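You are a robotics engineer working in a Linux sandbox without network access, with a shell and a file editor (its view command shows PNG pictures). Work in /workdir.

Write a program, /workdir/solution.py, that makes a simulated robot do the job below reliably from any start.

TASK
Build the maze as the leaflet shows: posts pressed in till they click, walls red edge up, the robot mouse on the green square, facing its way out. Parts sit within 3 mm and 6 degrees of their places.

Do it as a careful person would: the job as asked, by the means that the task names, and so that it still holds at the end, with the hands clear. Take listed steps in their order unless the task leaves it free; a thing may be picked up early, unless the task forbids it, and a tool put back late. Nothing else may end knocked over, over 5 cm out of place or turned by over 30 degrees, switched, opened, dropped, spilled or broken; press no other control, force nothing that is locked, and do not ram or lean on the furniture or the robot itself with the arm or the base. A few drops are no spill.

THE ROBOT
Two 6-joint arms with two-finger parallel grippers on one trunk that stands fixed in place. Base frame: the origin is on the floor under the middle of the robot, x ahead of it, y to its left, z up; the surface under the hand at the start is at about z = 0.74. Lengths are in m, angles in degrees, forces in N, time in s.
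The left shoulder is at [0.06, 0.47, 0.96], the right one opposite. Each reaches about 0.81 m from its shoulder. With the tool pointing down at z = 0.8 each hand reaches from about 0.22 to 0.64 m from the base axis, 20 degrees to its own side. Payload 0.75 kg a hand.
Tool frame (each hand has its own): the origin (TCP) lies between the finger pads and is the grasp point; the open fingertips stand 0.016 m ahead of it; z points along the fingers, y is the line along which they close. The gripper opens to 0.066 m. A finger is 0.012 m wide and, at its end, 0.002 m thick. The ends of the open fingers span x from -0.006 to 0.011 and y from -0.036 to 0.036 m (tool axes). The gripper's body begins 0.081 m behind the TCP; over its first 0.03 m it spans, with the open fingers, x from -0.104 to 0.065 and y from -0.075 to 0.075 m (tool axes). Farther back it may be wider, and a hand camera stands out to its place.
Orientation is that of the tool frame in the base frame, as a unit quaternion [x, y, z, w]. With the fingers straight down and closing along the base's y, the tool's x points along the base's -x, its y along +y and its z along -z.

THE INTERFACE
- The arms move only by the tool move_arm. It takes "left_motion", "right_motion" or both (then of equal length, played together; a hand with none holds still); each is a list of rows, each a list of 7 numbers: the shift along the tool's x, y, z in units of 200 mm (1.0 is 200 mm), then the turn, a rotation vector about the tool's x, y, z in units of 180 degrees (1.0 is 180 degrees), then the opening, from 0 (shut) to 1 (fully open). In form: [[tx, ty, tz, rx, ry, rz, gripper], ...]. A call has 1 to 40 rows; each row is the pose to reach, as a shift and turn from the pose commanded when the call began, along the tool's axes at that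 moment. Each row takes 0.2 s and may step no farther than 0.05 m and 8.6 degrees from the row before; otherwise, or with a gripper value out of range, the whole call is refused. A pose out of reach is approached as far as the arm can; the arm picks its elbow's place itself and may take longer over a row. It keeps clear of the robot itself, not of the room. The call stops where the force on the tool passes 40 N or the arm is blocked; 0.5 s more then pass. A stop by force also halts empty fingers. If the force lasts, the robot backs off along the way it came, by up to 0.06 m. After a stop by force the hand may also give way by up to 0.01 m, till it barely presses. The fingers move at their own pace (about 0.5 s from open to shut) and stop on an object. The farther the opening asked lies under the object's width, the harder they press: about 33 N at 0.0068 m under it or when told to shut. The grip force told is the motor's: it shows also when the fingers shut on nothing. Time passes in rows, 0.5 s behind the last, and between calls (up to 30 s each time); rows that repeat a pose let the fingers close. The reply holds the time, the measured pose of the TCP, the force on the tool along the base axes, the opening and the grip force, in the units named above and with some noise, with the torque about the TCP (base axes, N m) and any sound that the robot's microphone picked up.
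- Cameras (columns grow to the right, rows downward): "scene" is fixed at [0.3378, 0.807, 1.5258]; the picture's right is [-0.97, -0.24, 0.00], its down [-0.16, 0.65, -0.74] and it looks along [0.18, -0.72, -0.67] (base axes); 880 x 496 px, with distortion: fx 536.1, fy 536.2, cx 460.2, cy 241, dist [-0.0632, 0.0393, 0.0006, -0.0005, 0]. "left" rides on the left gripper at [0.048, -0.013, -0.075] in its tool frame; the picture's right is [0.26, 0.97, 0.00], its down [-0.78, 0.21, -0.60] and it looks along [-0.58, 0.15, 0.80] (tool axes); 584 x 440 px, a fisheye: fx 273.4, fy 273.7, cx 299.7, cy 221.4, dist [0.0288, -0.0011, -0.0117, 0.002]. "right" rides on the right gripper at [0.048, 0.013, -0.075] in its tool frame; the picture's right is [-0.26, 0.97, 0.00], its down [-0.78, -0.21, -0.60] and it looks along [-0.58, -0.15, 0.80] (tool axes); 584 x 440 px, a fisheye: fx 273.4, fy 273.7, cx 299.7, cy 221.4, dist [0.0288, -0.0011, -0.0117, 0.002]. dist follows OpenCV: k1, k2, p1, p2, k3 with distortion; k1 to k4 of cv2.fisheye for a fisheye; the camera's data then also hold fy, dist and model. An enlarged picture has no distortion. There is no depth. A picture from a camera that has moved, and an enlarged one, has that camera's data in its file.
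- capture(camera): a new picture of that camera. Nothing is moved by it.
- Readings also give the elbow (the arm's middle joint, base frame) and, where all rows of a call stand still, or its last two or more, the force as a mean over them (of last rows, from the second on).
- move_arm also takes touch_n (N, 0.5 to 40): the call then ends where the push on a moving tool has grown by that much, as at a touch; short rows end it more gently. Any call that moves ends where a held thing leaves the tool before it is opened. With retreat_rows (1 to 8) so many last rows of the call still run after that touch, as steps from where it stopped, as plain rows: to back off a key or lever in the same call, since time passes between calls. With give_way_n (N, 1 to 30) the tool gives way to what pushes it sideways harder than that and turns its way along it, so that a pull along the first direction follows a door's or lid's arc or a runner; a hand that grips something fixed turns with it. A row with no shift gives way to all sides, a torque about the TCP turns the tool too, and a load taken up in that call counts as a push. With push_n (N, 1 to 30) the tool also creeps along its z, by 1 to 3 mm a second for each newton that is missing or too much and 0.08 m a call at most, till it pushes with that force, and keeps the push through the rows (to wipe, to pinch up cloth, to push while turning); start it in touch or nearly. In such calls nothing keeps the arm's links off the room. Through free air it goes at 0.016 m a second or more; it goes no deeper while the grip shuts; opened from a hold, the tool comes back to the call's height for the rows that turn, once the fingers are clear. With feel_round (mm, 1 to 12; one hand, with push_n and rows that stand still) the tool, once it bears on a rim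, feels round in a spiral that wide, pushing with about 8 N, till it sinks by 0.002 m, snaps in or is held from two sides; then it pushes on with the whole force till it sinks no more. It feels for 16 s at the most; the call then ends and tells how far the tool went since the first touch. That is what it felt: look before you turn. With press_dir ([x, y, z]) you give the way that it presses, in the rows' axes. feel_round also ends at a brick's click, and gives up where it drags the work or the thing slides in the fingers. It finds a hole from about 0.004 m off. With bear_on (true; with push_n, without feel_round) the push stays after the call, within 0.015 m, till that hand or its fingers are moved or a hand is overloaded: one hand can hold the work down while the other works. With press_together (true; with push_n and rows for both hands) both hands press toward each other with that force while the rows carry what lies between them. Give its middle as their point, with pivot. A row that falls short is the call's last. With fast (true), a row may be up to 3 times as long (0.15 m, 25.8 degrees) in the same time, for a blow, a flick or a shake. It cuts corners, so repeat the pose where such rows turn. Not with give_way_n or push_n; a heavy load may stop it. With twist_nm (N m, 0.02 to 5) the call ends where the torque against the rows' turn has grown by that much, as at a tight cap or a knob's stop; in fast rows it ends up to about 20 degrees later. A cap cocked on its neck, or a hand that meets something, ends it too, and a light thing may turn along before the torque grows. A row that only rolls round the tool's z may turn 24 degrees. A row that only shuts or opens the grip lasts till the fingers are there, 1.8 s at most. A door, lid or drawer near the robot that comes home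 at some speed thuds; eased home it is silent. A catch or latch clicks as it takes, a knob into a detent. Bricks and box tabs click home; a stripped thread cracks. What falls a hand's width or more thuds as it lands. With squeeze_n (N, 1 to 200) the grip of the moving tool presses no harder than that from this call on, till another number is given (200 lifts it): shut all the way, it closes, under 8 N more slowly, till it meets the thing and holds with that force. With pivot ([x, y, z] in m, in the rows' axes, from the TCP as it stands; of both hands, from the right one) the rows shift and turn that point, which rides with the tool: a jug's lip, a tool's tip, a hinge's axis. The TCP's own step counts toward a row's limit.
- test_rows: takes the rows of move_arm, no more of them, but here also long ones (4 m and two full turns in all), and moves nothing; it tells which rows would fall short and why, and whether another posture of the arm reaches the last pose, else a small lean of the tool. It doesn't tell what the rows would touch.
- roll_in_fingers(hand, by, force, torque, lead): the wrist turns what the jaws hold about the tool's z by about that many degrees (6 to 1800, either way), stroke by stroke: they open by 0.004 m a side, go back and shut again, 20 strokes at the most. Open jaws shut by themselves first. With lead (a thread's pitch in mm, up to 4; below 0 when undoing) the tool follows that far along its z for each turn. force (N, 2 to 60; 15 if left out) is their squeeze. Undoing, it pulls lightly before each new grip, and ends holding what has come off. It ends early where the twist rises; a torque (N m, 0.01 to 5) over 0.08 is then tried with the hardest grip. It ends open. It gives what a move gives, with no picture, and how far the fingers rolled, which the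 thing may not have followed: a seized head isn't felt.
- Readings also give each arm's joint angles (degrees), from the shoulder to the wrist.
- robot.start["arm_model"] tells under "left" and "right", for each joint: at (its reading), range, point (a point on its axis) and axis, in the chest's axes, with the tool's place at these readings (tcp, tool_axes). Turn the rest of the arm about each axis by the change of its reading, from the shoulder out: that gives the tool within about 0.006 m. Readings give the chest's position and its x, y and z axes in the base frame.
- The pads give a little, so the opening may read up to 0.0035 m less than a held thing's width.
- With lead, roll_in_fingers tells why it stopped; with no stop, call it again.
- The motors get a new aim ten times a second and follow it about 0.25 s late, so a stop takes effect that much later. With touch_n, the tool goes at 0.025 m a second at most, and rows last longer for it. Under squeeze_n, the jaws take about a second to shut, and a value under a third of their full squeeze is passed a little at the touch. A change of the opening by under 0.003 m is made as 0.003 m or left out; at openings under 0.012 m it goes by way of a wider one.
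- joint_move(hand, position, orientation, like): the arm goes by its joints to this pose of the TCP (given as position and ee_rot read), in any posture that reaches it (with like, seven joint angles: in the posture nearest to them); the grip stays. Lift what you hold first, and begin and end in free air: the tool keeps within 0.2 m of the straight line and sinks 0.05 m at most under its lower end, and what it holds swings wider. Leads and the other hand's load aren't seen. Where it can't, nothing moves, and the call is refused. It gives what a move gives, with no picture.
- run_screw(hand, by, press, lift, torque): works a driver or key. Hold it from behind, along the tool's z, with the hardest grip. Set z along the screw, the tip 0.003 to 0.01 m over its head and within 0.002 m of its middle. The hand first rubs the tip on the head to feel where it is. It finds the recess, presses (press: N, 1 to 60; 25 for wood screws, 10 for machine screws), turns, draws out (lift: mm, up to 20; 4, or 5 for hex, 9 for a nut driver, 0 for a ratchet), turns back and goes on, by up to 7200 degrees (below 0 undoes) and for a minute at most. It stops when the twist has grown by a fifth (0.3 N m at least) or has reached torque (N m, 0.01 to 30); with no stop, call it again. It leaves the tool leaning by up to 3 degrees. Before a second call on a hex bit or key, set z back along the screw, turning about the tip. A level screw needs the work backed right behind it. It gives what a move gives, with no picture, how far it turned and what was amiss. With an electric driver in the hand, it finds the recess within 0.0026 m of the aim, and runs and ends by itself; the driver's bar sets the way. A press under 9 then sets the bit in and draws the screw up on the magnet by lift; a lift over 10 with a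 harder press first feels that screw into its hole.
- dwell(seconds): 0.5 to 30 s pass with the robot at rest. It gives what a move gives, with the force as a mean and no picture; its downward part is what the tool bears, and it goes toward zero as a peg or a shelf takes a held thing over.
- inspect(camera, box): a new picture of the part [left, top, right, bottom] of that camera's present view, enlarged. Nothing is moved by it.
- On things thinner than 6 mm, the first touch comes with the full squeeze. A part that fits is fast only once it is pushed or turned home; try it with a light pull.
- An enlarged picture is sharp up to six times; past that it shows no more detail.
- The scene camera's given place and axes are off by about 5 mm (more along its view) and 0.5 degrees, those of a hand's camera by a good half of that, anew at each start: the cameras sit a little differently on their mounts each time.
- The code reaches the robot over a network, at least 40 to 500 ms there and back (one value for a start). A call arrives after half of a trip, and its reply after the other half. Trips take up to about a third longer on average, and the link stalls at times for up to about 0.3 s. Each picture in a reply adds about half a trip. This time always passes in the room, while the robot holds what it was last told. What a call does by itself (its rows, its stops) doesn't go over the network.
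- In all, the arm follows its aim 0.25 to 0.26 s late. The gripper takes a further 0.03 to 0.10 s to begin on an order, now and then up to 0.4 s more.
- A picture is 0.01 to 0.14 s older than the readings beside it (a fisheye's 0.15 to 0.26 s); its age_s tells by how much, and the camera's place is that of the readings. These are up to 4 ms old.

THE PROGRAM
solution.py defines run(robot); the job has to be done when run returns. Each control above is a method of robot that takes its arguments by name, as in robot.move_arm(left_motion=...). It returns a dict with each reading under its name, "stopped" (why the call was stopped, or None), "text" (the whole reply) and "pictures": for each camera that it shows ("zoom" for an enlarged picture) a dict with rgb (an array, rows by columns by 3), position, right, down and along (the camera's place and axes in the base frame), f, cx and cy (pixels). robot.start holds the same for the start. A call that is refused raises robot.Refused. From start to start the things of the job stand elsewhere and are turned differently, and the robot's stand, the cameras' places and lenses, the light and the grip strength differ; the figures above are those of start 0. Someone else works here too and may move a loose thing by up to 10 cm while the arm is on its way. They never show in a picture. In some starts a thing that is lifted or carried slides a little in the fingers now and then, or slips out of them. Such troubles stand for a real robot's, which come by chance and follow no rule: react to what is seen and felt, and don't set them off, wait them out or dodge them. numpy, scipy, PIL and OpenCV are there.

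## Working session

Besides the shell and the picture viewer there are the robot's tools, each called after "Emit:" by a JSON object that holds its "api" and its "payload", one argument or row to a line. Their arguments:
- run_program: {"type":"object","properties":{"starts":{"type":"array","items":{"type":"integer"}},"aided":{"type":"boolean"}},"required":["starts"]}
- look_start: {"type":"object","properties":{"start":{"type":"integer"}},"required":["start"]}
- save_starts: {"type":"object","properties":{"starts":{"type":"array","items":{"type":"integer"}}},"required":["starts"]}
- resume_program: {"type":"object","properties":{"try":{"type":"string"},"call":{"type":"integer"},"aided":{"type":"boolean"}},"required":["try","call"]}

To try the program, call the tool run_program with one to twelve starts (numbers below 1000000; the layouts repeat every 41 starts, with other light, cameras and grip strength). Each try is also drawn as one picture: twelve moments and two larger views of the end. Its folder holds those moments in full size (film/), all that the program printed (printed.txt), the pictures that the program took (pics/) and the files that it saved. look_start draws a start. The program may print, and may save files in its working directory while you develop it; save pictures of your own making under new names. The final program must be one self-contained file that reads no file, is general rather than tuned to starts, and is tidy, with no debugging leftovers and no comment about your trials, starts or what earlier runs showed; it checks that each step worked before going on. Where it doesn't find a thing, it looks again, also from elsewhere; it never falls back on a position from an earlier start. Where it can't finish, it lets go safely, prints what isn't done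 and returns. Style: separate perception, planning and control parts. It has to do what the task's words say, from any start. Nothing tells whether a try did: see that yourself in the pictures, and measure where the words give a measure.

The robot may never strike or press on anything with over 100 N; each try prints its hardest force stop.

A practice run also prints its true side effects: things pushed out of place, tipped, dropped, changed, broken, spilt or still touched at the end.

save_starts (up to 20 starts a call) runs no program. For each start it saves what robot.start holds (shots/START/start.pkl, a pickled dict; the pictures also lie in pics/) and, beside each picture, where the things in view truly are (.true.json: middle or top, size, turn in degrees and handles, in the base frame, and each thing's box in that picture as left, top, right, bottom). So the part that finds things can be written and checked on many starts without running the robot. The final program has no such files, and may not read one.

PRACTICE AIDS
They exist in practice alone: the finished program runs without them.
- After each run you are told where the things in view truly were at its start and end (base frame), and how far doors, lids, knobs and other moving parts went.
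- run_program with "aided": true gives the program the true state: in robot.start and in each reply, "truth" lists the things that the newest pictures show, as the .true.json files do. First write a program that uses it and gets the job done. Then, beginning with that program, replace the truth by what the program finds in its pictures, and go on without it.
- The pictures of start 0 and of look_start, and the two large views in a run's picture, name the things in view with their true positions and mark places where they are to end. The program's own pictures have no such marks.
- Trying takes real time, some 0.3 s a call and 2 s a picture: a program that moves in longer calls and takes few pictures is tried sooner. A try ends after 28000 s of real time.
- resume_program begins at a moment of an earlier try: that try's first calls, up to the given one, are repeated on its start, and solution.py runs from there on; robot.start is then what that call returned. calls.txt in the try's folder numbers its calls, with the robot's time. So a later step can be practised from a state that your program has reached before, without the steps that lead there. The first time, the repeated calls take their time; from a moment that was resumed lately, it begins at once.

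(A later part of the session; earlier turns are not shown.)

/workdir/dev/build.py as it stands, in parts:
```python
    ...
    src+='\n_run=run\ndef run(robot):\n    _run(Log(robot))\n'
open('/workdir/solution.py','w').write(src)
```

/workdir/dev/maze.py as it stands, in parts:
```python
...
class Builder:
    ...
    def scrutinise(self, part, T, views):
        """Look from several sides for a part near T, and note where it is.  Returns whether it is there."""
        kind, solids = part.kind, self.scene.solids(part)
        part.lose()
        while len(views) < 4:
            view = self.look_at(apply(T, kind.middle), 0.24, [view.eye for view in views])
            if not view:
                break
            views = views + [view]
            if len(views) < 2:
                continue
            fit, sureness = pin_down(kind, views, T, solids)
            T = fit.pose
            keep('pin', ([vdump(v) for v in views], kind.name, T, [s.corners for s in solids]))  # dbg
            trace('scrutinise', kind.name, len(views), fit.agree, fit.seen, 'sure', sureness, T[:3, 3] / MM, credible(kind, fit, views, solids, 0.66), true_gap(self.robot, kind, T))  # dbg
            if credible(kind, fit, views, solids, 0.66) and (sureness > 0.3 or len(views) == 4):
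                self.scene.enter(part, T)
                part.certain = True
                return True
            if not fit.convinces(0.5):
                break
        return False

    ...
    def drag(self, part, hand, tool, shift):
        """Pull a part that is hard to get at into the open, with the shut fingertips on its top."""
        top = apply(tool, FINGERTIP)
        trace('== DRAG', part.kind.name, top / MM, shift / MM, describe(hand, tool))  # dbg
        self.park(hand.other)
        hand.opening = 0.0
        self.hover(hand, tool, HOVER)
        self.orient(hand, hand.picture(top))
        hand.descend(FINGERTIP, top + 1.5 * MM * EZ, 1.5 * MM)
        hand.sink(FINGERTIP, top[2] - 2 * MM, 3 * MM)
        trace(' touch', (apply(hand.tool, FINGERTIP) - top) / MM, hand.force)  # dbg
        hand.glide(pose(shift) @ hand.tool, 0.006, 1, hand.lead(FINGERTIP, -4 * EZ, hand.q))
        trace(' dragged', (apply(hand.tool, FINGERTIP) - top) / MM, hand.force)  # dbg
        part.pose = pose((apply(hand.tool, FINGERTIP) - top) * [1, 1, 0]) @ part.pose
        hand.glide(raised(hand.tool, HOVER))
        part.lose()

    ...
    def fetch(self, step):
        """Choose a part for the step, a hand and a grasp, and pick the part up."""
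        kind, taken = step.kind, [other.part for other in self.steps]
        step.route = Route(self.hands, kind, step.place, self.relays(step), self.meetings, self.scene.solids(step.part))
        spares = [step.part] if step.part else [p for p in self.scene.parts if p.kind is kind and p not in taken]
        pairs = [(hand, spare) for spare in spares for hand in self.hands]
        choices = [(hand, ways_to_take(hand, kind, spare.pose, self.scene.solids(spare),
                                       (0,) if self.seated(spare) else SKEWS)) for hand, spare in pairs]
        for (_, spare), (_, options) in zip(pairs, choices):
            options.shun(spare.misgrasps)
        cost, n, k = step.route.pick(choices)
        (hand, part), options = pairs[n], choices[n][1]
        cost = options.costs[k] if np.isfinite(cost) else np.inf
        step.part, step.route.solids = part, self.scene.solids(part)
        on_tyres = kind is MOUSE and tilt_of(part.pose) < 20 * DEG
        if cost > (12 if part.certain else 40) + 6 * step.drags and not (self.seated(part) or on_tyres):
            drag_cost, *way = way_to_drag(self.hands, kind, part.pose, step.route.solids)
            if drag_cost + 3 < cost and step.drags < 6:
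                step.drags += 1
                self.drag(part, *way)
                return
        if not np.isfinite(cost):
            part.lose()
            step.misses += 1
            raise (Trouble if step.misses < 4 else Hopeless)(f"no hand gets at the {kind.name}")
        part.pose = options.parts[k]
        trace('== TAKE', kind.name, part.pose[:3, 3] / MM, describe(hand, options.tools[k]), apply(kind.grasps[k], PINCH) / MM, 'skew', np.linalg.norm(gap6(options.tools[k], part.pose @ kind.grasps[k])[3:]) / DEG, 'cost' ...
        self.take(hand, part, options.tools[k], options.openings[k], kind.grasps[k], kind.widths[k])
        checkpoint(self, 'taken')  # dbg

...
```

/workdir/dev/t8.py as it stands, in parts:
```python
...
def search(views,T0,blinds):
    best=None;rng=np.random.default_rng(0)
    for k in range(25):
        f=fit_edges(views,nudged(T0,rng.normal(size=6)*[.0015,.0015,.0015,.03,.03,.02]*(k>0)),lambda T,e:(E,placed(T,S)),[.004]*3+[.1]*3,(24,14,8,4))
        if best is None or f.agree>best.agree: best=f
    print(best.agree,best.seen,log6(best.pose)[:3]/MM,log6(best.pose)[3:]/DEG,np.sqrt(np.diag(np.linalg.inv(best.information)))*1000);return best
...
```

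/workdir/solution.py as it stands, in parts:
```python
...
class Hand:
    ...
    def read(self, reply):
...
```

```bash
cd /workdir; rm -rf dev/src_070; cp -r src dev/src_070; python3 dev/build.py final; wc -l solution.py; awk 'length>120{print FILENAME":"FNR": "length}' solution.py; python3 -m pyflakes solution.py 2>&1 | head; cat > dev/lint.py <<'E'
import ast,re,collections
src=open('/workdir/solution.py').read();t=ast.parse(src)
words=collections.Counter(re.findall(r'[A-Za-z_]\w*',re.sub(r'""".*?"""|#.*','',src,flags=re.S&0)))
names=collections.Counter()
for n in ast.walk(t):
    if isinstance(n,ast.Name) and isinstance(n.ctx,ast.Load): names[n.id]+=1
    if isinstance(n,ast.Attribute) and isinstance(n.ctx,ast.Load): names[n.attr]+=1
for n in ast.walk(t):
    if isinstance(n,(ast.FunctionDef,ast.ClassDef)) and not names[n.name] and not n.name.startswith('__'): print('unused def',n.name)
    if isinstance(n,(ast.Import,ast.ImportFrom)):
        for a in n.names:
            if not names[a.asname or a.name]: print('unused import',a.name)
    if isinstance(n,ast.Attribute) and isinstance(n.ctx,ast.Store) and not names[n.attr]: print('unused attr',n.attr,n.lineno)
    if isinstance(n,ast.FunctionDef):
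        used={m.id for m in ast.walk(n) if isinstance(m,ast.Name) and isinstance(m.ctx,ast.Load)}
        for a in n.args.args:
            if a.arg not in used and a.arg!='self': print('unused arg',n.name,a.arg)
        for m in ast.walk(n):
            if isinstance(m,ast.Name) and isinstance(m.ctx,ast.Store) and m.id not in used and m.id!='_': print('unused local',n.name,m.id)
for n in t.body:
    if isinstance(n,ast.Assign):
        for m in ast.walk(n):
            if isinstance(m,ast.Name) and isinstance(m.ctx,ast.Store) and not names[m.id]: print('unused const',m.id)
for w in('trace','keep','checkpoint','true_gap','describe','vdump','dbg','truth','open'):
    if re.search(r'\b'+w+r'\(',src) or (w in('dbg','truth') and w in src): print('LEFTOVER',w)
E
python3 dev/lint.py; cat src/00_head.py; sed -n 1,95p src/10_kit.py
```

```text
2444 solution.py
solution.py:362: 122
solution.py:1045: 123
solution.py:1997: 124
solution.py:2078: 131
python3.13: No module named pyflakes
unused def run
unused arg model eye
"""Build the practice maze: posts, walls, goal beacon and robot mouse.

All poses are 4 x 4 matrices in the board frame: its origin lies in the middle
of the maze floor, x points from the green square's row to the gold square's
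row, y towards the green square's side and z up.  Lengths are in metres.
"""
import contextlib
import copy
import functools
import itertools
import math

import cv2
import numpy as np
from scipy.spatial import ConvexHull
from scipy.spatial.transform import Rotation

MM = 1e-3
DEG = np.pi / 180
EX, EY, EZ = np.eye(3)


class Trouble(Exception):
    """Something did not work, but may be tried again."""


class Hopeless(Exception):
    """The job cannot be finished."""


# ----------------------------------------------------------------------------
# Geometry
# ----------------------------------------------------------------------------

def rot(vector):
    return cv2.Rodrigues(np.asarray(vector, float))[0]


def rotvec(matrix):
    return Rotation.from_matrix(matrix).as_rotvec()


def pose(position=(0, 0, 0), rotation=None):
    T = np.eye(4)
    T[:3, 3] = position
    if rotation is not None:
        T[:3, :3] = rotation
    return T


def upright(position, yaw=0.0):
    return pose(position, rot(yaw * EZ))


def inv(T):
    return pose(-T[:3, :3].T @ T[:3, 3], T[:3, :3].T)


def apply(T, points):
    return np.asarray(points) @ T[:3, :3].T + T[:3, 3]


def exp6(x):
    return pose(x[:3], rot(x[3:]))


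def log6(T):
    return np.r_[T[:3, 3], rotvec(T[:3, :3])]


def gap6(goal, T):
    """Shift and turn (about T's origin, in outer axes) that take T to goal."""
    return np.r_[goal[:3, 3] - T[:3, 3], rotvec(goal[:3, :3] @ T[:3, :3].T)]


def nudged(T, x):
    return pose(T[:3, 3] + x[:3], rot(x[3:]) @ T[:3, :3])


def scattered(T, spread, count):
    """The pose and others around it."""
    offsets = np.random.default_rng(0).normal(size=(count - 1, 6)) * spread
    return [T] + [nudged(T, offset) for offset in offsets]


def apart(A, B):
    """The distance and the angle between two poses."""
    return np.linalg.norm(gap6(A, B).reshape(2, 3), axis=1)


def raised(T, height):
    return pose(height * EZ) @ T


def unit(v):
    return v / (np.linalg.norm(v, axis=-1, keepdims=True) + 1e-12)


def yaw_of(T):
    return np.arctan2(T[1, 0], T[0, 0])


def tilt_of(T):
    return np.arccos(np.clip(T[2, 2], -1, 1))


def wrap(angle, period=2 * np.pi):
    return (angle + period / 2) % period - period / 2


def orthonormal(columns):
    u, _, v = np.linalg.svd(np.array(columns, float).T)
    return u @ v


def facing(direction):
    """Axes whose z points along the direction."""
    side = unit(np.cross([0.8, 0.6, 0.01], direction))
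    return np.array([side, np.cross(unit(direction), side), unit(direction)]).T


def turned_about(T, point, vector):
    return pose(point, rot(vector)) @ pose(-point) @ T


def tool_pose(position, heading, lean=0.0, roll=0.0):
    """Fingers down, then leaning towards the heading and rolled about it."""
    turn = rot(heading * EZ) @ rot(roll * EX) @ rot(-lean * EY)
    return pose(position, turn @ np.diag([-1.0, 1.0, -1.0]))


class Solid:
    """A convex body, as the hull of its corners."""

    def __init__(self, corners, planes=None):
        self.corners = np.array(corners, float)
        if planes is None:
            planes = np.unique(np.round(ConvexHull(self.corners).equations, 7), axis=0)
        self.planes = planes
        self.low, self.high = self.corners.min(0), self.corners.max(0)

    def at(self, T):
        return Solid(apply(T, self.corners), self.planes @ inv(T))

    def heights(self, points):
        """How far each point lies outside each face's plane."""
        return points @ self.planes[:, :3].T + self.planes[:, 3]


def box(xs, ys, zs):
    """A solid from its spans in millimetres."""
    return Solid(np.array(list(itertools.product(xs, ys, zs))) * MM)


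def placed(T, solids):
    return [solid.at(T) for solid in solids]


def turned(*profile):
    """An upright round solid from pairs of radius and height in millimetres."""
    angles = np.arange(0, 360, 15) * DEG
    return Solid(np.array([(r * np.cos(a), r * np.sin(a), z) for a in angles for r, z in profile]) * MM)


def bevelled(spans, bevel):
    """A box with its edges cut off."""
    inner = np.array(spans) + [bevel, -bevel]
    return Solid(np.vstack([box(*np.where(axis[:, None], spans, inner)).corners for axis in np.eye(3)]))


def slab(profile, ys):
    """Eight corners in the order of box, from four pairs of x and z and a span of y."""
    return np.array([(x, y, z) for pair in (profile[:2], profile[2:]) for y in ys for x, z in pair]) * MM


def skin(corners, counts):
    """Points all over a body with eight corners, given in the order of box."""
    shares = np.array([share for share in itertools.product(*(np.linspace(0, 1, n) for n in counts))
                       if 0 in share or 1 in share])
    weights = [np.where(corner, shares, 1 - shares).prod(1) for corner in itertools.product((0, 1), repeat=3)]
    return np.transpose(weights) @ corners


def distances(points, solids, limit):
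    """How far each point is at least from the solids, up to a limit."""
    result = np.full(len(points), limit)
    low, high = points.min(0, initial=9) - limit, points.max(0, initial=-9) + limit
    x, y, z = points.T.copy()
    for solid in solids:
        if (solid.low < high).all() and (solid.high > low).all():
            a, b = solid.low - limit, solid.high + limit
            near = np.flatnonzero((x > a[0]) & (x < b[0]) & (y > a[1]) & (y < b[1]) & (z > a[2]) & (z < b[2]))
            result[near] = np.minimum(result[near], solid.heights(points[near]).max(1))
    return result


# ----------------------------------------------------------------------------
# The kit and its leaflet
# ----------------------------------------------------------------------------

PITCH = 90 * MM
HEIGHT = 40 * MM
TABLE = -12 * MM

# Grid points are (column, row) as in the leaflet's view from above.  Within a
# step the far places come first, since the hands reach over the near ones.
POST_HOLES = [(3, 2), (2, 2), (3, 1), (1, 2), (2, 1), (1, 1)]
WALL_LINES = [((0, 2), (1, 2)), ((1, 1), (2, 1)), ((1, 0), (1, 1)),
              ((2, 2), (2, 3)), ((2, 2), (3, 2)), ((3, 1), (3, 2))]
GREEN_CELL = (0.5, 0.5)
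GOLD_CELL = (2.5, 2.5)

RED, GREEN = (1, -1, 0), (-1, 1, 0)
ANY = (0, 0, 0)
WHITE, BLACK, GOLD, BLUE = (0, 0.3, 0.7), (-0.3, -0.7, -0.3), (0.5, 0.5, -1), (-1, 0, 1)


def grid(column, row, z=0.0):
    return np.array([(row - 1.5) * PITCH, (2 - column) * PITCH, z])


def wall_place(a, b):
    return upright((grid(*a) + grid(*b)) / 2, 0 if a[0] == b[0] else 90 * DEG)


def line(a, b, inward, colour, count):
    """Edge samples, one a row: point, direction, way into the face, colour."""
    a, b = np.array(a, float), np.array(b, float)
    points = a + np.outer((np.arange(count) + 0.5) / count, b - a)
    return np.hstack([points, np.tile(np.r_[unit(b - a), inward, colour], (count, 1))])


def rectangle(centre, hx, hy, colour, nx, ny, side=1):
    c, rows = np.array(centre, float), []
    for s in (-1, 1):
        rows.append(line(c + [-0.85 * hx, s * hy, 0], c + [0.85 * hx, s * hy, 0], -s * side * EY, colour, nx))
        rows.append(line(c + [s * hx, -0.85 * hy, 0], c + [s * hx, 0.85 * hy, 0], -s * side * EX, colour, ny))
    return np.vstack(rows)


def moved(T, edges):
    R = T[:3, :3].T
    return np.hstack([apply(T, edges[:, :3]), edges[:, 3:6] @ R, edges[:, 6:9] @ R, edges[:, 9:]])


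def post_top(count):
    ribs = [rectangle((a * 5.1 * MM, b * 5.1 * MM, HEIGHT), 1.9 * MM, 1.9 * MM, RED, count, count)
            for a in (-1, 1) for b in (-1, 1)]
    return np.vstack(ribs + [rectangle((0, 0, HEIGHT), 3.3 * MM, 3.3 * MM, RED, count, count)])


def crease(a, b, count):
    """Samples of an edge without a known colour, between points in millimetres."""
    return line(np.array(a) * MM, np.array(b) * MM, 0 * EX, ANY, count)


def repeated(rows, times):
    """The edges and their copies, turned evenly about the vertical."""
    return np.vstack([moved(upright((0, 0, 0), 2 * np.pi * k / times), np.vstack(rows)) for k in range(times)])


def socket(centre):
    c = centre + 0.1 * MM * EZ
    return np.vstack([rectangle(c, 6.6 * MM, 6.6 * MM, WHITE, 4, 4),
                      rectangle(c, 3.6 * MM, 3.6 * MM, WHITE, 3, 3, side=-1)])


RIM_POSTS = [(i, j) for i in range(5) for j in range(4) if (i, j) not in POST_HOLES]
RIM_WALLS = ([((i, j), (i, j + 1)) for i in (0, 4) for j in range(3)]
             + [((i, j), (i + 1, j)) for j in (0, 3) for i in range(4)])


def board_edges():
    rows = [socket(grid(*hole)) for hole in POST_HOLES + [GOLD_CELL]]
    rows += [moved(pose(grid(*point)), post_top(1)) for point in RIM_POSTS]
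    for ends in RIM_WALLS:
        T = wall_place(*ends)
        rows.append(moved(T, rectangle((0, 0, HEIGHT), 40 * MM, 5.9 * MM, RED, 12, 0)))
        s = -np.sign(T[:3, 1] @ T[:3, 3])
        rows.append(moved(T, line((-34 * MM, s * 6 * MM, 0), (34 * MM, s * 6 * MM, 0), EZ, WHITE, 8)))
    for cell, colour in ((GREEN_CELL, GREEN), (GOLD_CELL, GOLD)):
        rows.append(rectangle(grid(*cell, 0.1 * MM), 33 * MM, 33 * MM, colour, 12, 12))
    return np.vstack(rows)


def patch(centre, length, width):
    """Points all over a level rectangle, from millimetres."""
    shares = np.linspace(-0.45, 0.45, 25)
    return (np.array(list(itertools.product(length * shares, width * shares[::3], [0]))) + centre) * MM
```

```bash
cd /workdir; cat src/25_finders.py
```

```text
# How far a part may be from where it is expected, as shift and turn.
RESTING = np.array([5 * MM, 5 * MM, 1.5 * MM, 0.4 * DEG, 0.4 * DEG, 6 * DEG])
HELD = np.array([4 * MM, 1 * MM, 4 * MM, 2 * DEG, 10 * DEG, 2 * DEG])
ASKEW = np.repeat([3 * MM, 3 * DEG], 3)
FLUSH = np.array([1 * MM, 1 * MM, 1 * MM, 1 * DEG, 1 * DEG, 0.5 * DEG])
TUMBLED = np.repeat([6 * MM, 10 * DEG], 3)


def fit_part(kind, view, starts, spread, solids, reach, others=()):
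    """The best fit of a part from several starting poses, searching reach metres around."""
    def model(T, eye):
        return kind.edges(apply(inv(T), eye)), placed(T, kind.solids) + solids

    eye, middle = view.eye, apply(starts[0], kind.middle)
    between = np.linspace(eye, middle, 30)
    solids = [solid for solid in solids if solid.heights(between).max(1).min() < 60 * MM]
    scale = view.lens.focal[0] / np.linalg.norm(eye - middle)
    reaches = [int(np.clip(share * reach * scale, 3, 24)) for share in (1, 0.5, 0.25, 0.1)]
    best = None
    for start in starts:
        best = better(best, fit_edges([view, *others], start, model, spread, reaches))
        if best.convinces(0.85):
            break
    return best


def refit_part(kind, view, expected, spread, solids, pinch=None):
    """Fit a part near where it is expected, and search wider while the fit is poor.

    A fit from a wider search has to be clearly better, and to lie between the fingers if they pinch it.
    """
    about = pose(apply(expected, kind.middle) if pinch is None else pinch)
    searches = [[T @ inv(about) @ expected for T in scattered(about, size * spread, count)]
                for size, count in ((0.3, 8), (1, 24), (2.5, 60))]
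    axes = [axis for axis in expected[:3, :3].T if np.linalg.norm(axis * spread[:3]) > 0.7 * spread[:3].max()]
    searches.append([pose(way * shift * axis) @ expected for shift in np.arange(5, 41, 5) * MM
                     for way in (1, -1) for axis in axes])
    best = None
    for starts in searches:
        fit = fit_part(kind, view, starts, spread, solids, 4 * MM)
        held = pinch is None or kind.hull.at(fit.pose).heights(pinch).max() < 2 * MM
        if not best or held and fit.score > best.score * (1.05 + apart(fit.pose, best.pose)[0] / (100 * MM)):
            best = fit
        if best.convinces(0.8):
            break
    return best


def held_part(kind, view, guesses):
    """The fit of a part in the tool frame: it may have slid or swung between the pads."""
    return better(*(refit_part(kind, view, guess, HELD, [], PINCH) for guess in guesses))


def flush_post(view, held):
    """Refine the pose of a post pinched across its flats.

    The pads tell its roll better than the picture does, in which it also looks a little too near.
    """
    held = rolled(held, 0.0)[0]
    fit = fit_part(POST, view.at(inv(held) @ view.pose), [np.eye(4)], FLUSH, [], 1.5 * MM)
    return pose(0.7 * MM * unit(held[:3, 3] - view.eye)) @ held @ fit.pose


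def held_in_both(kind, own, side, guesses, solids):
    """The fit of a part in a hand to that hand's own view and one from the side."""
    starts = [T for guess in guesses for T in scattered(guess, 0.5 * ASKEW, 6)]
    fit = fit_part(kind, side, starts, ASKEW, solids, 7 * MM, [own])
    return fit_part(kind, side, scattered(fit.pose, 0.2 * ASKEW, 4), ASKEW, solids, 3 * MM, [own])


def rolled(held, width):
    """The poses of a post in the tool frame if it has rolled till it is so wide between the pads."""
    flat = wrap(np.arctan2(held[1, 1], held[1, 0]), 90 * DEG)
    turn = max(np.arcsin(min(width / (19.8 * MM), 1)) - 45 * DEG, 0)
    return [held @ upright((0, 0, 0), flat + way * turn) for way in (1, -1)]


def standing_parts(kind, count, view, centre, solids):
    """Poses of upright parts of a kind around the centre that the solids do not account for."""
    yaws = np.arange(0, 360 // len(kind.twins), 5 if kind is WALL else 15) * DEG
    mark = kind.pattern[0][1].mean(0)
    centre = np.r_[centre[:2], 0.0 if kind.pegged else TABLE]
    pattern = [(colour, points - mark * [1, 1, 0]) for colour, points in kind.pattern]
    poses, failures = [], 0
    for match in colour_matches(view, centre, 0.25, 1.5 * MM, pattern, yaws):
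        spot = apply(match, mark[2] * EZ)
        behind = spot + 12 * MM * unit(spot - view.eye)
        if view.covered(behind[None], solids)[0] or distances(spot[None], solids, 10 * MM)[0] < 5 * MM:
            continue
        turns = [0] if kind is WALL else yaws
        starts = [T @ upright((0, 0, 0), turn) @ pose(-mark * [1, 1, 0])
                  for T in scattered(match, RESTING * [1, 1, 0, 0, 0, 0], max(24 // len(turns), 5)) for turn in turns]
        fit = fit_part(kind, view, starts, RESTING, solids, 5 * MM)
        fit = fit_part(kind, view, scattered(fit.pose, 0.3 * RESTING, 4), RESTING, solids, 3 * MM)
        keep('spot', (kind.name, fit.pose, fit.agree, fit.seen, shows(view, kind.pattern, fit.pose)))  # dbg
        if fit.convinces(0.72, 55) and shows(view, kind.pattern, fit.pose) > 0.25:
            poses.append(upright(np.r_[fit.pose[:2, 3], centre[2]], yaw_of(fit.pose)))
            solids = solids + placed(poses[-1], kind.solids)
            trace('  spot', kind.name, fit.pose[:3, 3] / MM, yaw_of(fit.pose) / DEG, fit.agree, fit.seen)  # dbg
        else:
            failures += 1
        if failures > 4 or len(poses) == count:
            break
    return poses


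class Outlines:
    """A kind's edges as they look from every side, for finding a part that lies anyhow.

    They are matched against small maps of the picture, one for each direction of an edge.
    """

    CELL, SIZE, MARGIN, WAYS, SAMPLES = 2 * MM, 96, 24, 8, 48
    FULL, UNKNOWN = 5, 2

    def __init__(self, kind):
        self.kind, turns, cells, weights = kind, [], [], []
        sector = 2 * np.pi / len(kind.twins)
        for up in np.arange(-84, 90, 12) * DEG:
            for around in np.linspace(0, sector, 1 + int(sector * np.cos(up) / (12 * DEG)), endpoint=False):
                axes = facing(-np.r_[np.cos(up) * np.cos(around), np.cos(up) * np.sin(around), np.sin(up)])
                places, angles, length = self._sketch(axes)
                for spin in np.arange(0, 360, 10) * DEG:
                    x, y = (np.round(places @ rot(spin * EZ)[:2, :2].T / self.CELL).astype(int) + self.MARGIN).T
                    way = np.round((angles + spin) / np.pi * self.WAYS).astype(int) % self.WAYS
                    turns.append(rot(spin * EZ) @ axes.T)
                    cells.append((way * self.SIZE + y) * self.SIZE + x)
                    weights.append(length ** 0.3)
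        self.turns, self.cells, self.weights = np.array(turns), np.array(cells), np.array(weights)

    def _sketch(self, axes, distance=0.26):
        """Evenly spread samples of the edges seen along the axes' z, and how long those edges are."""
        eye = self.kind.middle - distance * axes[:, 2]
        edges = self.kind.edges(eye)
        edges = moved(inv(pose(eye, axes)), edges[~hidden(edges[:, :3], eye, self.kind.solids)])
        edges = edges[np.abs(edges[:, 5]) < 0.93]
        places, angles = distance * edges[:, :2] / edges[:, 2:3], np.arctan2(edges[:, 4], edges[:, 3])
        keys = np.round(np.c_[places / (4 * MM), angles % np.pi / (45 * DEG)])
        index = np.sort(np.unique(keys, axis=0, return_index=True)[1])
        chosen = index[np.linspace(0, len(index) - 1, self.SAMPLES).astype(int)]
        return places[chosen], angles[chosen], len(index)

    def _maps(self, view, tile, solids):
        """How well the picture, laid on the tile, shows an edge of each direction near each cell."""
        offsets = (np.arange(3 * self.SIZE) - 1 - 1.5 * self.SIZE) * self.CELL / 3
        points = apply(tile, np.stack(np.meshgrid(offsets, offsets, [0.0]), -1).reshape(-1, 3))
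        uv, inside = view.pixels(points)
        image = cv2.GaussianBlur(view.sample(uv.reshape(len(offsets), -1, 2)), (0, 0), 0.7)
        gx, gy = (cv2.Sobel(image, -1, *order, scale=0.25) for order in ((1, 0), (0, 1)))
        behind = points.reshape(len(offsets), -1, 3)[1::3, 1::3].reshape(-1, 3)
        behind = behind + 0.4 * (behind - view.eye)
        known = view.covered(behind, solids).reshape(self.SIZE, -1) | ~inside.reshape(len(offsets), -1)[1::3, 1::3]
        known = cv2.dilate(known.astype(np.uint8), np.ones((3, 3)))
        fresh = cv2.resize(1 - known, image.shape[:2], interpolation=cv2.INTER_NEAREST)
        strength, maps = np.sqrt((gx ** 2 + gy ** 2).sum(2)) + 1e-3, []
        for angle in np.arange(self.WAYS) * np.pi / self.WAYS:
            across = np.linalg.norm(gy * np.cos(angle) - gx * np.sin(angle), axis=2)
            answer = fresh * np.tanh(np.maximum(across - 4, 0) / 20) * (across / strength) ** 8
            answer = np.round(self.FULL * cv2.dilate(answer, np.ones((7, 7)))[1::3, 1::3])
            maps.append(np.maximum(answer, self.UNKNOWN * known))
        return np.array(maps, np.uint8)

    def matches(self, view, point, solids):
        """The best poses of a part near the point, with their scores."""
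        tile = pose(point, facing(point - view.eye))
        maps, span = self._maps(view, tile, solids), self.SIZE - 2 * self.MARGIN
        if (maps > self.UNKNOWN).any(0).sum() < 150:
            return []
        windows = np.lib.stride_tricks.sliding_window_view(np.append(maps, maps[0]), span * self.SIZE)
        sums = np.array([windows[cells].sum(0, np.uint8).reshape(span, -1)[:, :span] for cells in self.cells])
        sums = sums.reshape(len(sums), -1)
        scores = (sums.max(1) / self.SAMPLES - self.UNKNOWN) * self.weights
        result = []
        for n in scores.argsort()[::-1][:60]:
            y, x = (np.array(divmod(sums[n].argmax(), span)) - span / 2) * self.CELL
            result.append((scores[n], tile @ pose((x, y, 0), self.turns[n]) @ pose(-self.kind.middle)))
        return result


outlines = functools.lru_cache(maxsize=None)(Outlines)


def on_board(T):
    return (np.abs(T[:2, 3]) < [141 * MM, 186 * MM]).all()


def floor_under(points, solids):
    """The height of the table, the racks or the maze floor at the points."""
    return np.where(distances(points * [1, 1, 0] - 3 * MM * EZ, solids, 1 * MM) < 0, 0.0, TABLE)


def grounded(kind, T, eye, solids):
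    """The pose moved along the line of sight until the part touches the floor or sits in a hole."""
    points, ray = apply(T, kind.points), apply(T, kind.middle) - eye
    height = points[:, 2].min() - floor_under(points.mean(0, keepdims=True), solids)[0]
    if kind.pegged and tilt_of(T) < 10 * DEG:
        height = T[2, 3]
    return pose(-ray * height / ray[2]) @ T


def levelled(kind, T):
    """The pose with its most level side made quite level."""
    normal = max((T @ kind.twins)[:, :3, :3].transpose(0, 2, 1).reshape(-1, 3), key=lambda axis: abs(axis[2]))
    lean = np.cross(normal * np.sign(normal[2]), EZ)
    return turned_about(T, apply(T, kind.middle), unit(lean) * np.arcsin(np.linalg.norm(lean)))


def colour_evidence(kind, view, T, solids):
    """Above zero where the view shows the part's colour as it should, below where it does not."""
    colour, points = kind.pattern[0]
    rise = unit(apply(inv(T), view.eye) - points.mean(0))[2]
    points = apply(T, points)
    uv, inside = view.pixels(points)
    inside &= ~view.covered(points, solids)
    if rise < kind.glimpse or inside.mean() < 0.3:
        return 0.0
    return tint(view.sample(uv[None, inside]), colour).mean() - 0.2


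def fallen_parts(kind, view, centre, solids):
    """Fits of what may be a part that lies anyhow around the centre."""
    eye, standing = view.eye, [solid for solid in solids if solid.high[2] > 1 * MM]
    offsets = range(-160, 161, 80)
    tiles = np.array([(x, y, 5) for x in offsets for y in offsets]) * MM + centre * [1, 1, 0]
    tiles = tiles[view.pixels(tiles)[1] & (np.linalg.norm(tiles - eye, axis=1) < 1.7 * eye[2])]
    matches = [match for tile in tiles for match in outlines(kind).matches(view, tile, standing)]
    starts = []
    for _, T in sorted(matches, key=lambda match: -match[0]):
        T = grounded(kind, T, eye, solids)
        near = [other for other in starts if kind.between(T, other) < 15 * MM]
        fresh = all(apart(kind.like(T, other), other)[1] > 20 * DEG for other in near)
        if fresh and len(starts) < 40 and len(near) < 14:
            starts.append(T)
    starts += [grounded(kind, levelled(kind, T), eye, solids) for T in starts]
    fits = ranked(fit_part(kind, view, [T], TUMBLED, solids, 7 * MM) for T in starts)[:14]
    return [fit_part(kind, view, scattered(fit.pose, 0.4 * TUMBLED, 8), TUMBLED, solids, 4 * MM) for fit in fits]


def credible(kind, fit, views, solids, share):
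    """Whether a fit is good, shows no wrong colour and rests on something without sinking in."""
    points, doubt = np.vstack([kind.middle, kind.points]), 4 * MM / len(views)
    gaps = distances(apply(fit.pose, points), solids, 20 * MM)
    depths = -gaps[(points[:, 2] > -1 * MM) | (tilt_of(fit.pose) > 15 * DEG)]
    buried = (depths[0] > 1.5 * MM or depths.max() > 2 * MM + 2 * doubt
              or (depths > 1.5 * MM + doubt).mean() > 0.08)
    evidence = sum(colour_evidence(kind, view, fit.pose, solids) for view in views)
    return (fit.convinces(share - 0.12 * bool(kind.contours), 40) and evidence > -0.12
            and not buried and gaps.min() < 3 * doubt)


def suspects(kind, view, centre, solids):
    """The two likeliest poses of a part that was lost near the centre."""
    poses = standing_parts(kind, 1, view, centre, solids)
    for fit in ranked(fallen_parts(kind, view, centre, solids)):
        if credible(kind, fit, [view], solids, 0.64) and all(kind.between(fit.pose, T) > 25 * MM for T in poses):
            poses.append(fit.pose)
    return poses[:2]


def pin_down(kind, views, T, solids):
    """The fit of a part near T to views from several sides, and how sure it is which end is up."""
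    def fitted(starts, spread):
        fit = fit_part(kind, views[-1], starts, spread, solids, 7 * MM, views[:-1])
        return fit_part(kind, views[-1], scattered(fit.pose, 0.3 * spread, 8), spread, solids, 3 * MM, views[:-1])

    def either_end(T):
        flat = grounded(kind, levelled(kind, T), eye, solids)
        resting = fitted(scattered(flat, RESTING * [0.6, 0.6, 0, 0, 0, 1], 8), RESTING * [1, 1, 0.3, 1, 1, 1])
        leaning = fitted([T], TUMBLED)
        return resting if resting.score > 0.8 * leaning.score else leaning

    eye = views[0].eye
    ray = unit(apply(T, kind.middle) - eye)
    guesses = [T, grounded(kind, levelled(kind, T), eye, solids)]
    fit = fitted([pose(shift * MM * ray) @ guess for shift in (0, -6, 6, -12, 12, -20) for guess in guesses], TUMBLED)
    if not fit.convinces(0.75):
        fit = better(fit, fitted(scattered(fit.pose, TUMBLED, 30), TUMBLED))
    fits = [either_end(fit.pose), either_end(fit.pose @ pose(HEIGHT * EZ, rot(np.pi * EX)))]
    scores = [fit.share + sum(colour_evidence(kind, view, fit.pose, solids) for view in views) for fit in fits]
    return fits[np.argmax(scores)], np.ptp(scores)


class Part:
    """One part of the kit, as last seen; certain once it has been seen there from two sides."""

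    def __init__(self, kind):
        self.kind, self.pose, self.missing, self.certain = kind, None, True, False
        self.hand, self.held, self.width = None, None, 0.0
        self.clicked, self.jostled, self.misgrasps = False, False, []

    def solids(self):
        if self.missing:
            return []
        return placed(self.hand.tool @ self.held if self.hand else self.pose, self.kind.solids)

    def lose(self):
        if self.hand:
            self.pose = self.hand.tool @ self.held
        self.hand, self.missing = None, True


class Scene:
    """What is known of the table."""

    def __init__(self):
        self.parts = [Part(kind) for kind in KINDS for _ in range(kind.count)]
        leaflet = [(x + 0.45 * z, y, z) for x in (0.18, 0.3) for y in (-0.19, 0.19) for z in (TABLE, 0.26)]
        self.fixtures = RIM_SOLIDS + [box((-900, 900), (-900, 900), (-100, -12)),
                                      box((-150, 150), (-205, 205), (-12, 0)), Solid(leaflet)]

    def solids(self, without=None):
        return self.fixtures + [solid for part in self.parts if part is not without for solid in part.solids()]

    def missing(self):
        return [part for part in self.parts if part.missing]

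    def enter(self, part, T):
        """Note where a part is; one that stands on its peg off the board stands in a rack."""
        if part.kind.pegged and tilt_of(T) < 5 * DEG and not on_board(T):
            self.fixtures.append(box((-28, 28), (-28, 28), (-12, 0)).at(upright(T[:3, 3] * [1, 1, 0], yaw_of(T))))
        part.pose, part.missing = T, False

    def discover(self, view, centre):
        """Take in the parts not seen before that stand in the view."""
        for kind in KINDS:
            unseen = [part for part in self.parts if part.kind is kind and part.pose is None]
            poses = standing_parts(kind, len(unseen), view, centre, self.solids()) if unseen else []
            for part, T in zip(unseen, poses):
                self.enter(part, T)

    def recheck(self, view, parts):
        """Lose those of the parts that the view shows to be gone."""
        for part in parts:
            if not part.missing and not part.hand and view.pixels(part.pose[None, :3, 3])[1][0]:
                starts = scattered(part.pose, 0.5 * RESTING, 8)
                fit = fit_part(part.kind, view, starts, RESTING, self.solids(part), 4 * MM)
                trace('  recheck', part.kind.name, fit.agree, fit.seen)  # dbg
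                if fit.seen > 60 and fit.share < 0.45:
                    part.lose()
```

```bash
cd /workdir; for n in 362 1045 1997 2078; do sed -n ${n}p solution.py; done; cat src/20_vision.py; sed -n 90,141p src/30_arm.py; sed -n '/^def way_to_drag/,/^def way_back/p' src/40_plan.py
```

```text
MOUSE_EDGES = np.vstack([outline(mirrored([(-19.1, -2.6), (-9.5, -2.6), (-9.5, -7.5), (3.1, 0)]), 31.8, (1, 0.5, 0), 1.5)]
        R = Rotation.from_euler("ZY", np.nan_to_num(np.c_[swing, pitch])).as_matrix().transpose(0, 2, 1) @ poses[:, :3, :3]
                        any(self.scrutinise(part, T, [view]) for T in suspects(part.kind, view, point, self.scene.solids()))
        if fit.convinces(0.5) and apart(fit.pose, part.pose)[0] < 4 * MM and colour_evidence(kind, view, fit.pose, solids) > -0.12:


# ----------------------------------------------------------------------------
# Perception
# ----------------------------------------------------------------------------

class Lens:
    """Projection of a camera: pinhole, with radial distortion, or fisheye."""

    def __init__(self, picture):
        self.focal = np.array([picture["f"], picture.get("fy", picture["f"])])
        self.centre = np.array([picture["cx"], picture["cy"]])
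        self.model = picture.get("model")
        self.dist = picture.get("dist")

    def project(self, points):
        k = self.dist
        if self.model == "fisheye":
            r = np.hypot(points[:, 0], points[:, 1]) + 1e-12
            t = np.arctan2(r, points[:, 2])
            bent = t * np.polyval([k[3], k[2], k[1], k[0], 1], np.minimum(t * t, 2.0))
            return self.centre + self.focal * points[:, :2] * (bent / r)[:, None]
        xy = points[:, :2] / np.maximum(points[:, 2:], 1e-4)
        if self.model:
            xy = xy * np.polyval([k[4], k[1], k[0], 1], np.minimum((xy ** 2).sum(1), 1.5))[:, None]
        return self.centre + self.focal * xy


class View:
    """A picture together with the pose of the camera that took it.

    Blinds are solids that ride with the camera, given in its frame.
    """

    def __init__(self, picture):
        self.lens = Lens(picture)
        self.image = picture["rgb"].astype(np.float32)
        axes = orthonormal([picture["right"], picture["down"], picture["along"]])
        self.told = pose(picture["position"], axes)
        self.pose = self.told
        self.blinds = []

    @property
    def eye(self):
        return self.pose[:3, 3]

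    def at(self, T):
        """The same picture, with the camera's pose given in another frame."""
        view = copy.copy(self)
        view.pose = T
        return view

    def pixels(self, points):
        """Where the points lie in the picture, and whether they are in it."""
        local = apply(inv(self.pose), points)
        uv = self.lens.project(local)
        size = np.array(self.image.shape[1::-1])
        inside = (local[:, 2] > 0.01) & (uv > 3).all(1) & (uv < size - 4).all(1)
        if self.lens.model == "fisheye":
            inside &= np.linalg.norm(uv - self.lens.centre, axis=1) < 1.03 * self.lens.focal[0]
        return uv, inside

    def covered(self, points, solids):
        """Which points are hidden by the solids or the blinds."""
        return hidden(points, self.eye, solids + placed(self.pose, self.blinds))

    def sample(self, uv):
        """Colours at a two-dimensional array of pixel positions."""
        uv = np.clip(uv, -10, 5000).astype(np.float32)
        return cv2.remap(self.image, uv[..., 0], uv[..., 1], cv2.INTER_LINEAR, borderMode=cv2.BORDER_REPLICATE)

    def plan(self, centre, half, step):
        """The picture laid on a level square: its colours and their points."""
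        offsets = np.arange(-half, half, step)
        points = np.stack(np.meshgrid(offsets, offsets, [0.0], indexing="ij"), -1)[:, :, 0] + centre
        uv, inside = self.pixels(points.reshape(-1, 3))
        inside = inside.reshape(points.shape[:2])
        return self.sample(uv.reshape(*inside.shape, 2)) * inside[..., None], points


def tint(rgb, colour):
    """How much of the colour each pixel has, from 0 to 1, even under glare."""
    r, g, b = np.moveaxis(rgb, -1, 0)
    excess = {RED: r - g - np.maximum(g - b, 0), GREEN: g - np.maximum(r, b),
              BLUE: b - np.maximum(r, g - 20), GOLD: 0.5 * (2 * g - r - b)}[colour]
    return np.tanh(np.maximum(excess, 0) / 60)


def hidden(points, eye, solids):
    """Which points lie behind one of the solids, seen from the eye."""
    result = np.zeros(len(points), bool)
    length = np.linalg.norm(eye - points, axis=1)
    for solid in solids:
        near = solid.heights(points) + 0.05 * MM
        rate = solid.heights(eye) + 0.05 * MM - near
        crossing = -near / np.where(np.abs(rate) < 1e-12, 1e-12, rate)
        enter = np.where(rate < 0, crossing, 0).max(1)
        leave = np.where(rate >= 0, crossing, 1).min(1)
        result |= (leave - np.maximum(enter, 0)) * length > 0.2 * MM
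    return result


def find_edges(view, edges, solids, reach):
    """Search across each visible edge sample for the step of its colour.

    Returns the samples' indices, the places and normals of the steps found,
    and how many samples were in sight.
    """
    uv, usable = view.pixels(edges[:, :3])
    index = np.flatnonzero(usable)
    index = index[~view.covered(edges[index, :3], solids)]
    if not len(index):
        return index, np.zeros((0, 2)), np.zeros((0, 2)), 0
    e, uv = edges[index], uv[index]
    along = unit(view.pixels(e[:, :3] + 1e-4 * e[:, 3:6])[0] - uv)
    inward = view.pixels(e[:, :3] + 1e-4 * e[:, 6:9])[0] - uv
    normal = along[:, ::-1] * [-1, 1]
    normal[(normal * inward).sum(1) < 0] *= -1
    steps = np.arange(-reach - 3, reach + 4)
    across = uv[:, None] + steps[:, None] * normal[:, None]
    profile = sum(view.sample(across + s * along[:, None]) for s in (-1.2, 0, 1.2)) / 3
    slope = 0.7 * (profile[:, 3:-1] - profile[:, 1:-3]) + 0.3 * (profile[:, 4:] - profile[:, :-4])
    slope = np.where(e[:, 9:].any(1)[:, None], np.einsum("nkc,nc->nk", slope, e[:, 9:]), np.linalg.norm(slope, axis=2))
    before, here, after = slope[:, :-2], slope[:, 1:-1], slope[:, 2:]
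    steps = steps[3:-3]
    score = here * ((here >= before) & (here > after)) * (1 - 0.5 * (steps / reach) ** 2)
    n, j = np.arange(len(e)), score.argmax(1)
    a, b, c = before[n, j], here[n, j], after[n, j]
    found = (score[n, j] > 0) & (b > 14)
    offset = steps[j] + 0.5 * (a - c) / np.minimum(a - 2 * b + c, -1e-6)
    return index[found], (uv + offset[:, None] * normal)[found], normal[found], len(e)


def edge_equations(view, points, places, normals, pivot):
    """Pixel misfits, and their change as the points shift and turn about pivot."""
    uv = view.pixels(points)[0]
    slope = np.stack([((view.pixels(points + 1e-5 * d)[0] - uv) * normals).sum(1) for d in np.eye(3)], 1) / 1e-5
    return ((uv - places) * normals).sum(1), np.hstack([slope, np.cross(points - pivot, slope)])


class Fit:
    """A pose from edges, with the number of samples that agree and were in sight."""

    def __init__(self, T, agree, seen, information):
        self.pose, self.agree, self.seen, self.information = T, agree, seen, information
        self.share = agree / max(seen, 1)
        self.score = agree * self.share

    def convinces(self, share=0.62, count=35):
        return self.share > share and self.agree >= count


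def ranked(fits):
    return sorted(filter(None, fits), key=lambda fit: -fit.score)


def better(*fits):
    return next(iter(ranked(fits)), None)


def fit_edges(views, start, model, spread, reaches):
    """Fit the pose of a thing to its edges in the views.

    model(T, eye) gives the thing's edges in its own frame and the solids that
    may hide them; spread is the doubt about start, as shift and turn.
    """
    T, prior = start, np.diag(1 / np.asarray(spread, float) ** 2)
    for reach in reaches:
        matches, seen = [], 0
        for view in views:
            edges, solids = model(T, view.eye)
            index, places, normals, count = find_edges(view, moved(T, edges), solids, reach)
            matches.append((view, edges[index, :3], places, normals))
            seen += count
        for step in range(5):
            parts = [edge_equations(view, apply(T, points), places, normals, T[:3, 3])
                     for view, points, places, normals in matches]
            misfit, J = (np.concatenate(column) for column in zip(*parts))
            scale = max(0.9, 0.5 * reach * 0.8 ** step)
            weight = 1 / (scale ** 2 * (1 + (misfit / scale) ** 2) ** 2)
            information = J.T @ (J * weight[:, None])
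            T = nudged(T, -np.linalg.solve(information + prior, J.T @ (weight * misfit) + prior @ gap6(T, start)))
    return Fit(T, int((np.abs(misfit) < 1.3).sum()), seen, information)


def register(views, solids, shift, turn, reaches):
    """Fit the pose of the camera that took the views to the board's edges."""
    camera = views[0].pose
    edges = moved(inv(camera), BOARD_EDGES)

    def model(T, eye):
        return edges, placed(T @ inv(camera), solids)

    fit = fit_edges(views, camera, model, [shift] * 3 + [turn] * 3, reaches)
    fit.pose = camera @ inv(fit.pose) @ camera
    return fit


def colour_matches(view, centre, half, step, pattern, yaws):
    """Upright poses near the centre in which a pattern meets its colours, best first.

    The pattern lists, for each colour, level points that should show it.
    """
    scores, size = 0, int(max(np.linalg.norm(points[:, :2], axis=1).max() for _, points in pattern) / step) + 1
    for colour, points in pattern:
        rgb, plane = view.plan(centre + points[0, 2] * EZ, half, step)
        amount = tint(rgb, colour)
        amount = cv2.GaussianBlur(amount, (0, 0), 1.5) - cv2.GaussianBlur(amount, (0, 0), 9)
        kernels = np.zeros((len(yaws), 2 * size + 1, 2 * size + 1), np.float32)
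        for kernel, yaw in zip(kernels, yaws):
            cells = np.round(apply(upright((0, 0, 0), yaw), points)[:, :2] / step).astype(int) + size
            np.add.at(kernel, tuple(cells.T), 1 / len(cells))
        scores = scores + np.array([cv2.filter2D(amount, -1, k, borderType=cv2.BORDER_CONSTANT) for k in kernels])
    best = scores.max(0)
    peaks = np.argwhere((best >= cv2.dilate(best, np.ones((9, 9)))) & (best > 0.06))
    return [upright(np.r_[plane[i, j, :2], centre[2]], yaws[scores[:, i, j].argmax()])
            for i, j in sorted(peaks, key=lambda peak: -best[tuple(peak)])]


def shows(view, pattern, T):
    """How much of its weakest colour a pattern at T shows in the view."""
    return min(tint(view.sample(view.pixels(apply(T, points))[0][None]), colour).mean() for colour, points in pattern)


def find_board(view, table_height):
    """The fit of the camera to the board, wherever in the view the board lies."""
    camera, fits = view.pose, []
    centre = np.r_[camera[:2, 3], table_height - TABLE]
    for board in colour_matches(view, centre, 0.7, 5 * MM, BOARD_PATTERN, np.arange(0, 360, 4) * DEG)[:4]:
        for view.pose in scattered(inv(board) @ camera, np.repeat([8 * MM, 1 * DEG], 3), 5):
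            fit = register([view], RIM_SOLIDS, 0.03, 0.1, (20, 16, 10, 6, 3))
            view.pose = fit.pose
            if fit.convinces(0.6, 300) and shows(view, BOARD_PATTERN, np.eye(4)) > 0.25:
                fits.append(fit)
    return better(*fits)
        return self.forward(q)[0]

    def inverse(self, poses):
        q = self.chain.inverse(inv(self.base) @ poses) - self.offsets - self.local
        return wrap(q)

    def camera(self, q):
        return self.tool(q) @ self.mount

    def _camera_equations(self, q, fit):
        tool, J = self.forward(q)
        camera = tool @ self.mount
        lever = np.eye(6)
        lever[:3, 3:] = np.cross(np.eye(3), camera[:3, 3] - tool[:3, 3]).T
        about_origin = np.eye(6)
        about_origin[:3, 3:] = np.cross(np.eye(3), camera[:3, 3]).T
        joints = lever @ J
        noise = 4 * np.linalg.inv(fit.information + 1e-3 * np.eye(6)) + (joints * self.PLAY ** 2) @ joints.T
        slopes = np.hstack([joints, np.kron(np.eye(2), camera[:3, :3]), about_origin])
        return gap6(fit.pose, camera), slopes, np.linalg.inv(noise)

    def add(self, q, fit):
        """Take in a sighting of the board and solve for the unknowns anew."""
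        self.sightings.append((q, fit))
        for _ in range(4 if len(self.sightings) < 10 else 1):
            self._unpack()
            A, b = np.diag(1 / self.DOUBT ** 2), -self.values / self.DOUBT ** 2
            for sighting in self.sightings:
                gap, slopes, weight = self._camera_equations(*sighting)
                weight = weight / (1 + gap @ weight @ gap / 60) if len(self.sightings) > 4 else weight
                A, b = A + slopes.T @ weight @ slopes, b + slopes.T @ weight @ gap
            self.values = self.values + np.linalg.solve(A, b)
        self._unpack()
        gap, slopes, weight = self._camera_equations(q, fit)
        self.local = self.PLAY ** 2 * (slopes[:, :6].T @ weight @ gap)

    def solve(self, goal, q, low, high, lever=0.05):
        """Joint angles within bounds that come nearest to the goal, and the gap left."""
        weight = np.r_[1, 1, 1, [lever] * 3]
        q = np.clip(q, low, high)
        for _ in range(40):
            T, J = self.forward(q)
            gap = gap6(goal, T)
            J, free = J * weight[:, None], np.ones(6, bool)
            for _ in range(2):
                A = J * free
                step = np.linalg.solve(A.T @ A + 2e-6 * np.eye(6), A.T @ (gap * weight))
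                free &= ~(((q <= low) & (step < 0)) | ((q >= high) & (step > 0)))
            if np.abs(step).max() < 1e-5:
                break
            q = np.clip(q + step * min(1, 0.4 / np.abs(step).max()), low, high)
        return q, gap
def way_to_drag(hands, kind, T, solids):
    """How to drag a part by its top to where it can be picked up: cost, hand, its pose and the shift."""
    nearest = max(hands, key=lambda hand: hand.side * T[1, 3])
    for point in handles(kind, T, nearest.bearings(T[:3, 3])[0]):
        tools = fingertip_poses(point, (0, 10, 20, 30, 40, 45, 50, 55, 60), (-20, 0, 20))
        first = np.array([touching(hand, tools, solids) for hand in hands])
        if first.min() < 12:
            break
    standing = [solid for solid in solids if solid.high[2] > 1 * MM]
    points, tools, first = apply(T, kind.points), tools[np.isfinite(first).any(0)], first[:, np.isfinite(first).any(0)]
    room, best = distances(points, standing, 30 * MM).min(), (np.inf, None, None, None)
    for angle in np.arange(0, 360 * bool(len(tools)), 20) * DEG:
        costs = first
        for length in np.arange(10, 81, 10) * MM:
            shift = length * rot(angle * EZ)[0]
            gap = distances(points + shift, standing, 30 * MM).min()
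            if gap < min(room, 2 * MM) - 1.5 * MM:
                break
            ends = np.array([touching(hand, pose(shift) @ tools, solids) for hand in hands])
            costs = np.maximum(costs, ends)
            cost = costs.min() + length / (40 * MM) + beyond(10 * MM - gap, 5 * MM)
            if cost < best[0]:
                takes = [ways_to_take(hand, kind, pose(shift) @ T, solids, (0, 20, -20)) for hand in hands]
                cost += min(50 + 3 * ends.min() - length / (10 * MM), *(options.costs.min() for options in takes))
            if cost < best[0]:
                n, k = np.unravel_index(costs.argmin(), costs.shape)
                best = (cost, hands[n], tools[k], shift)
    return best


def way_back(hand, tool, load, solids):
```

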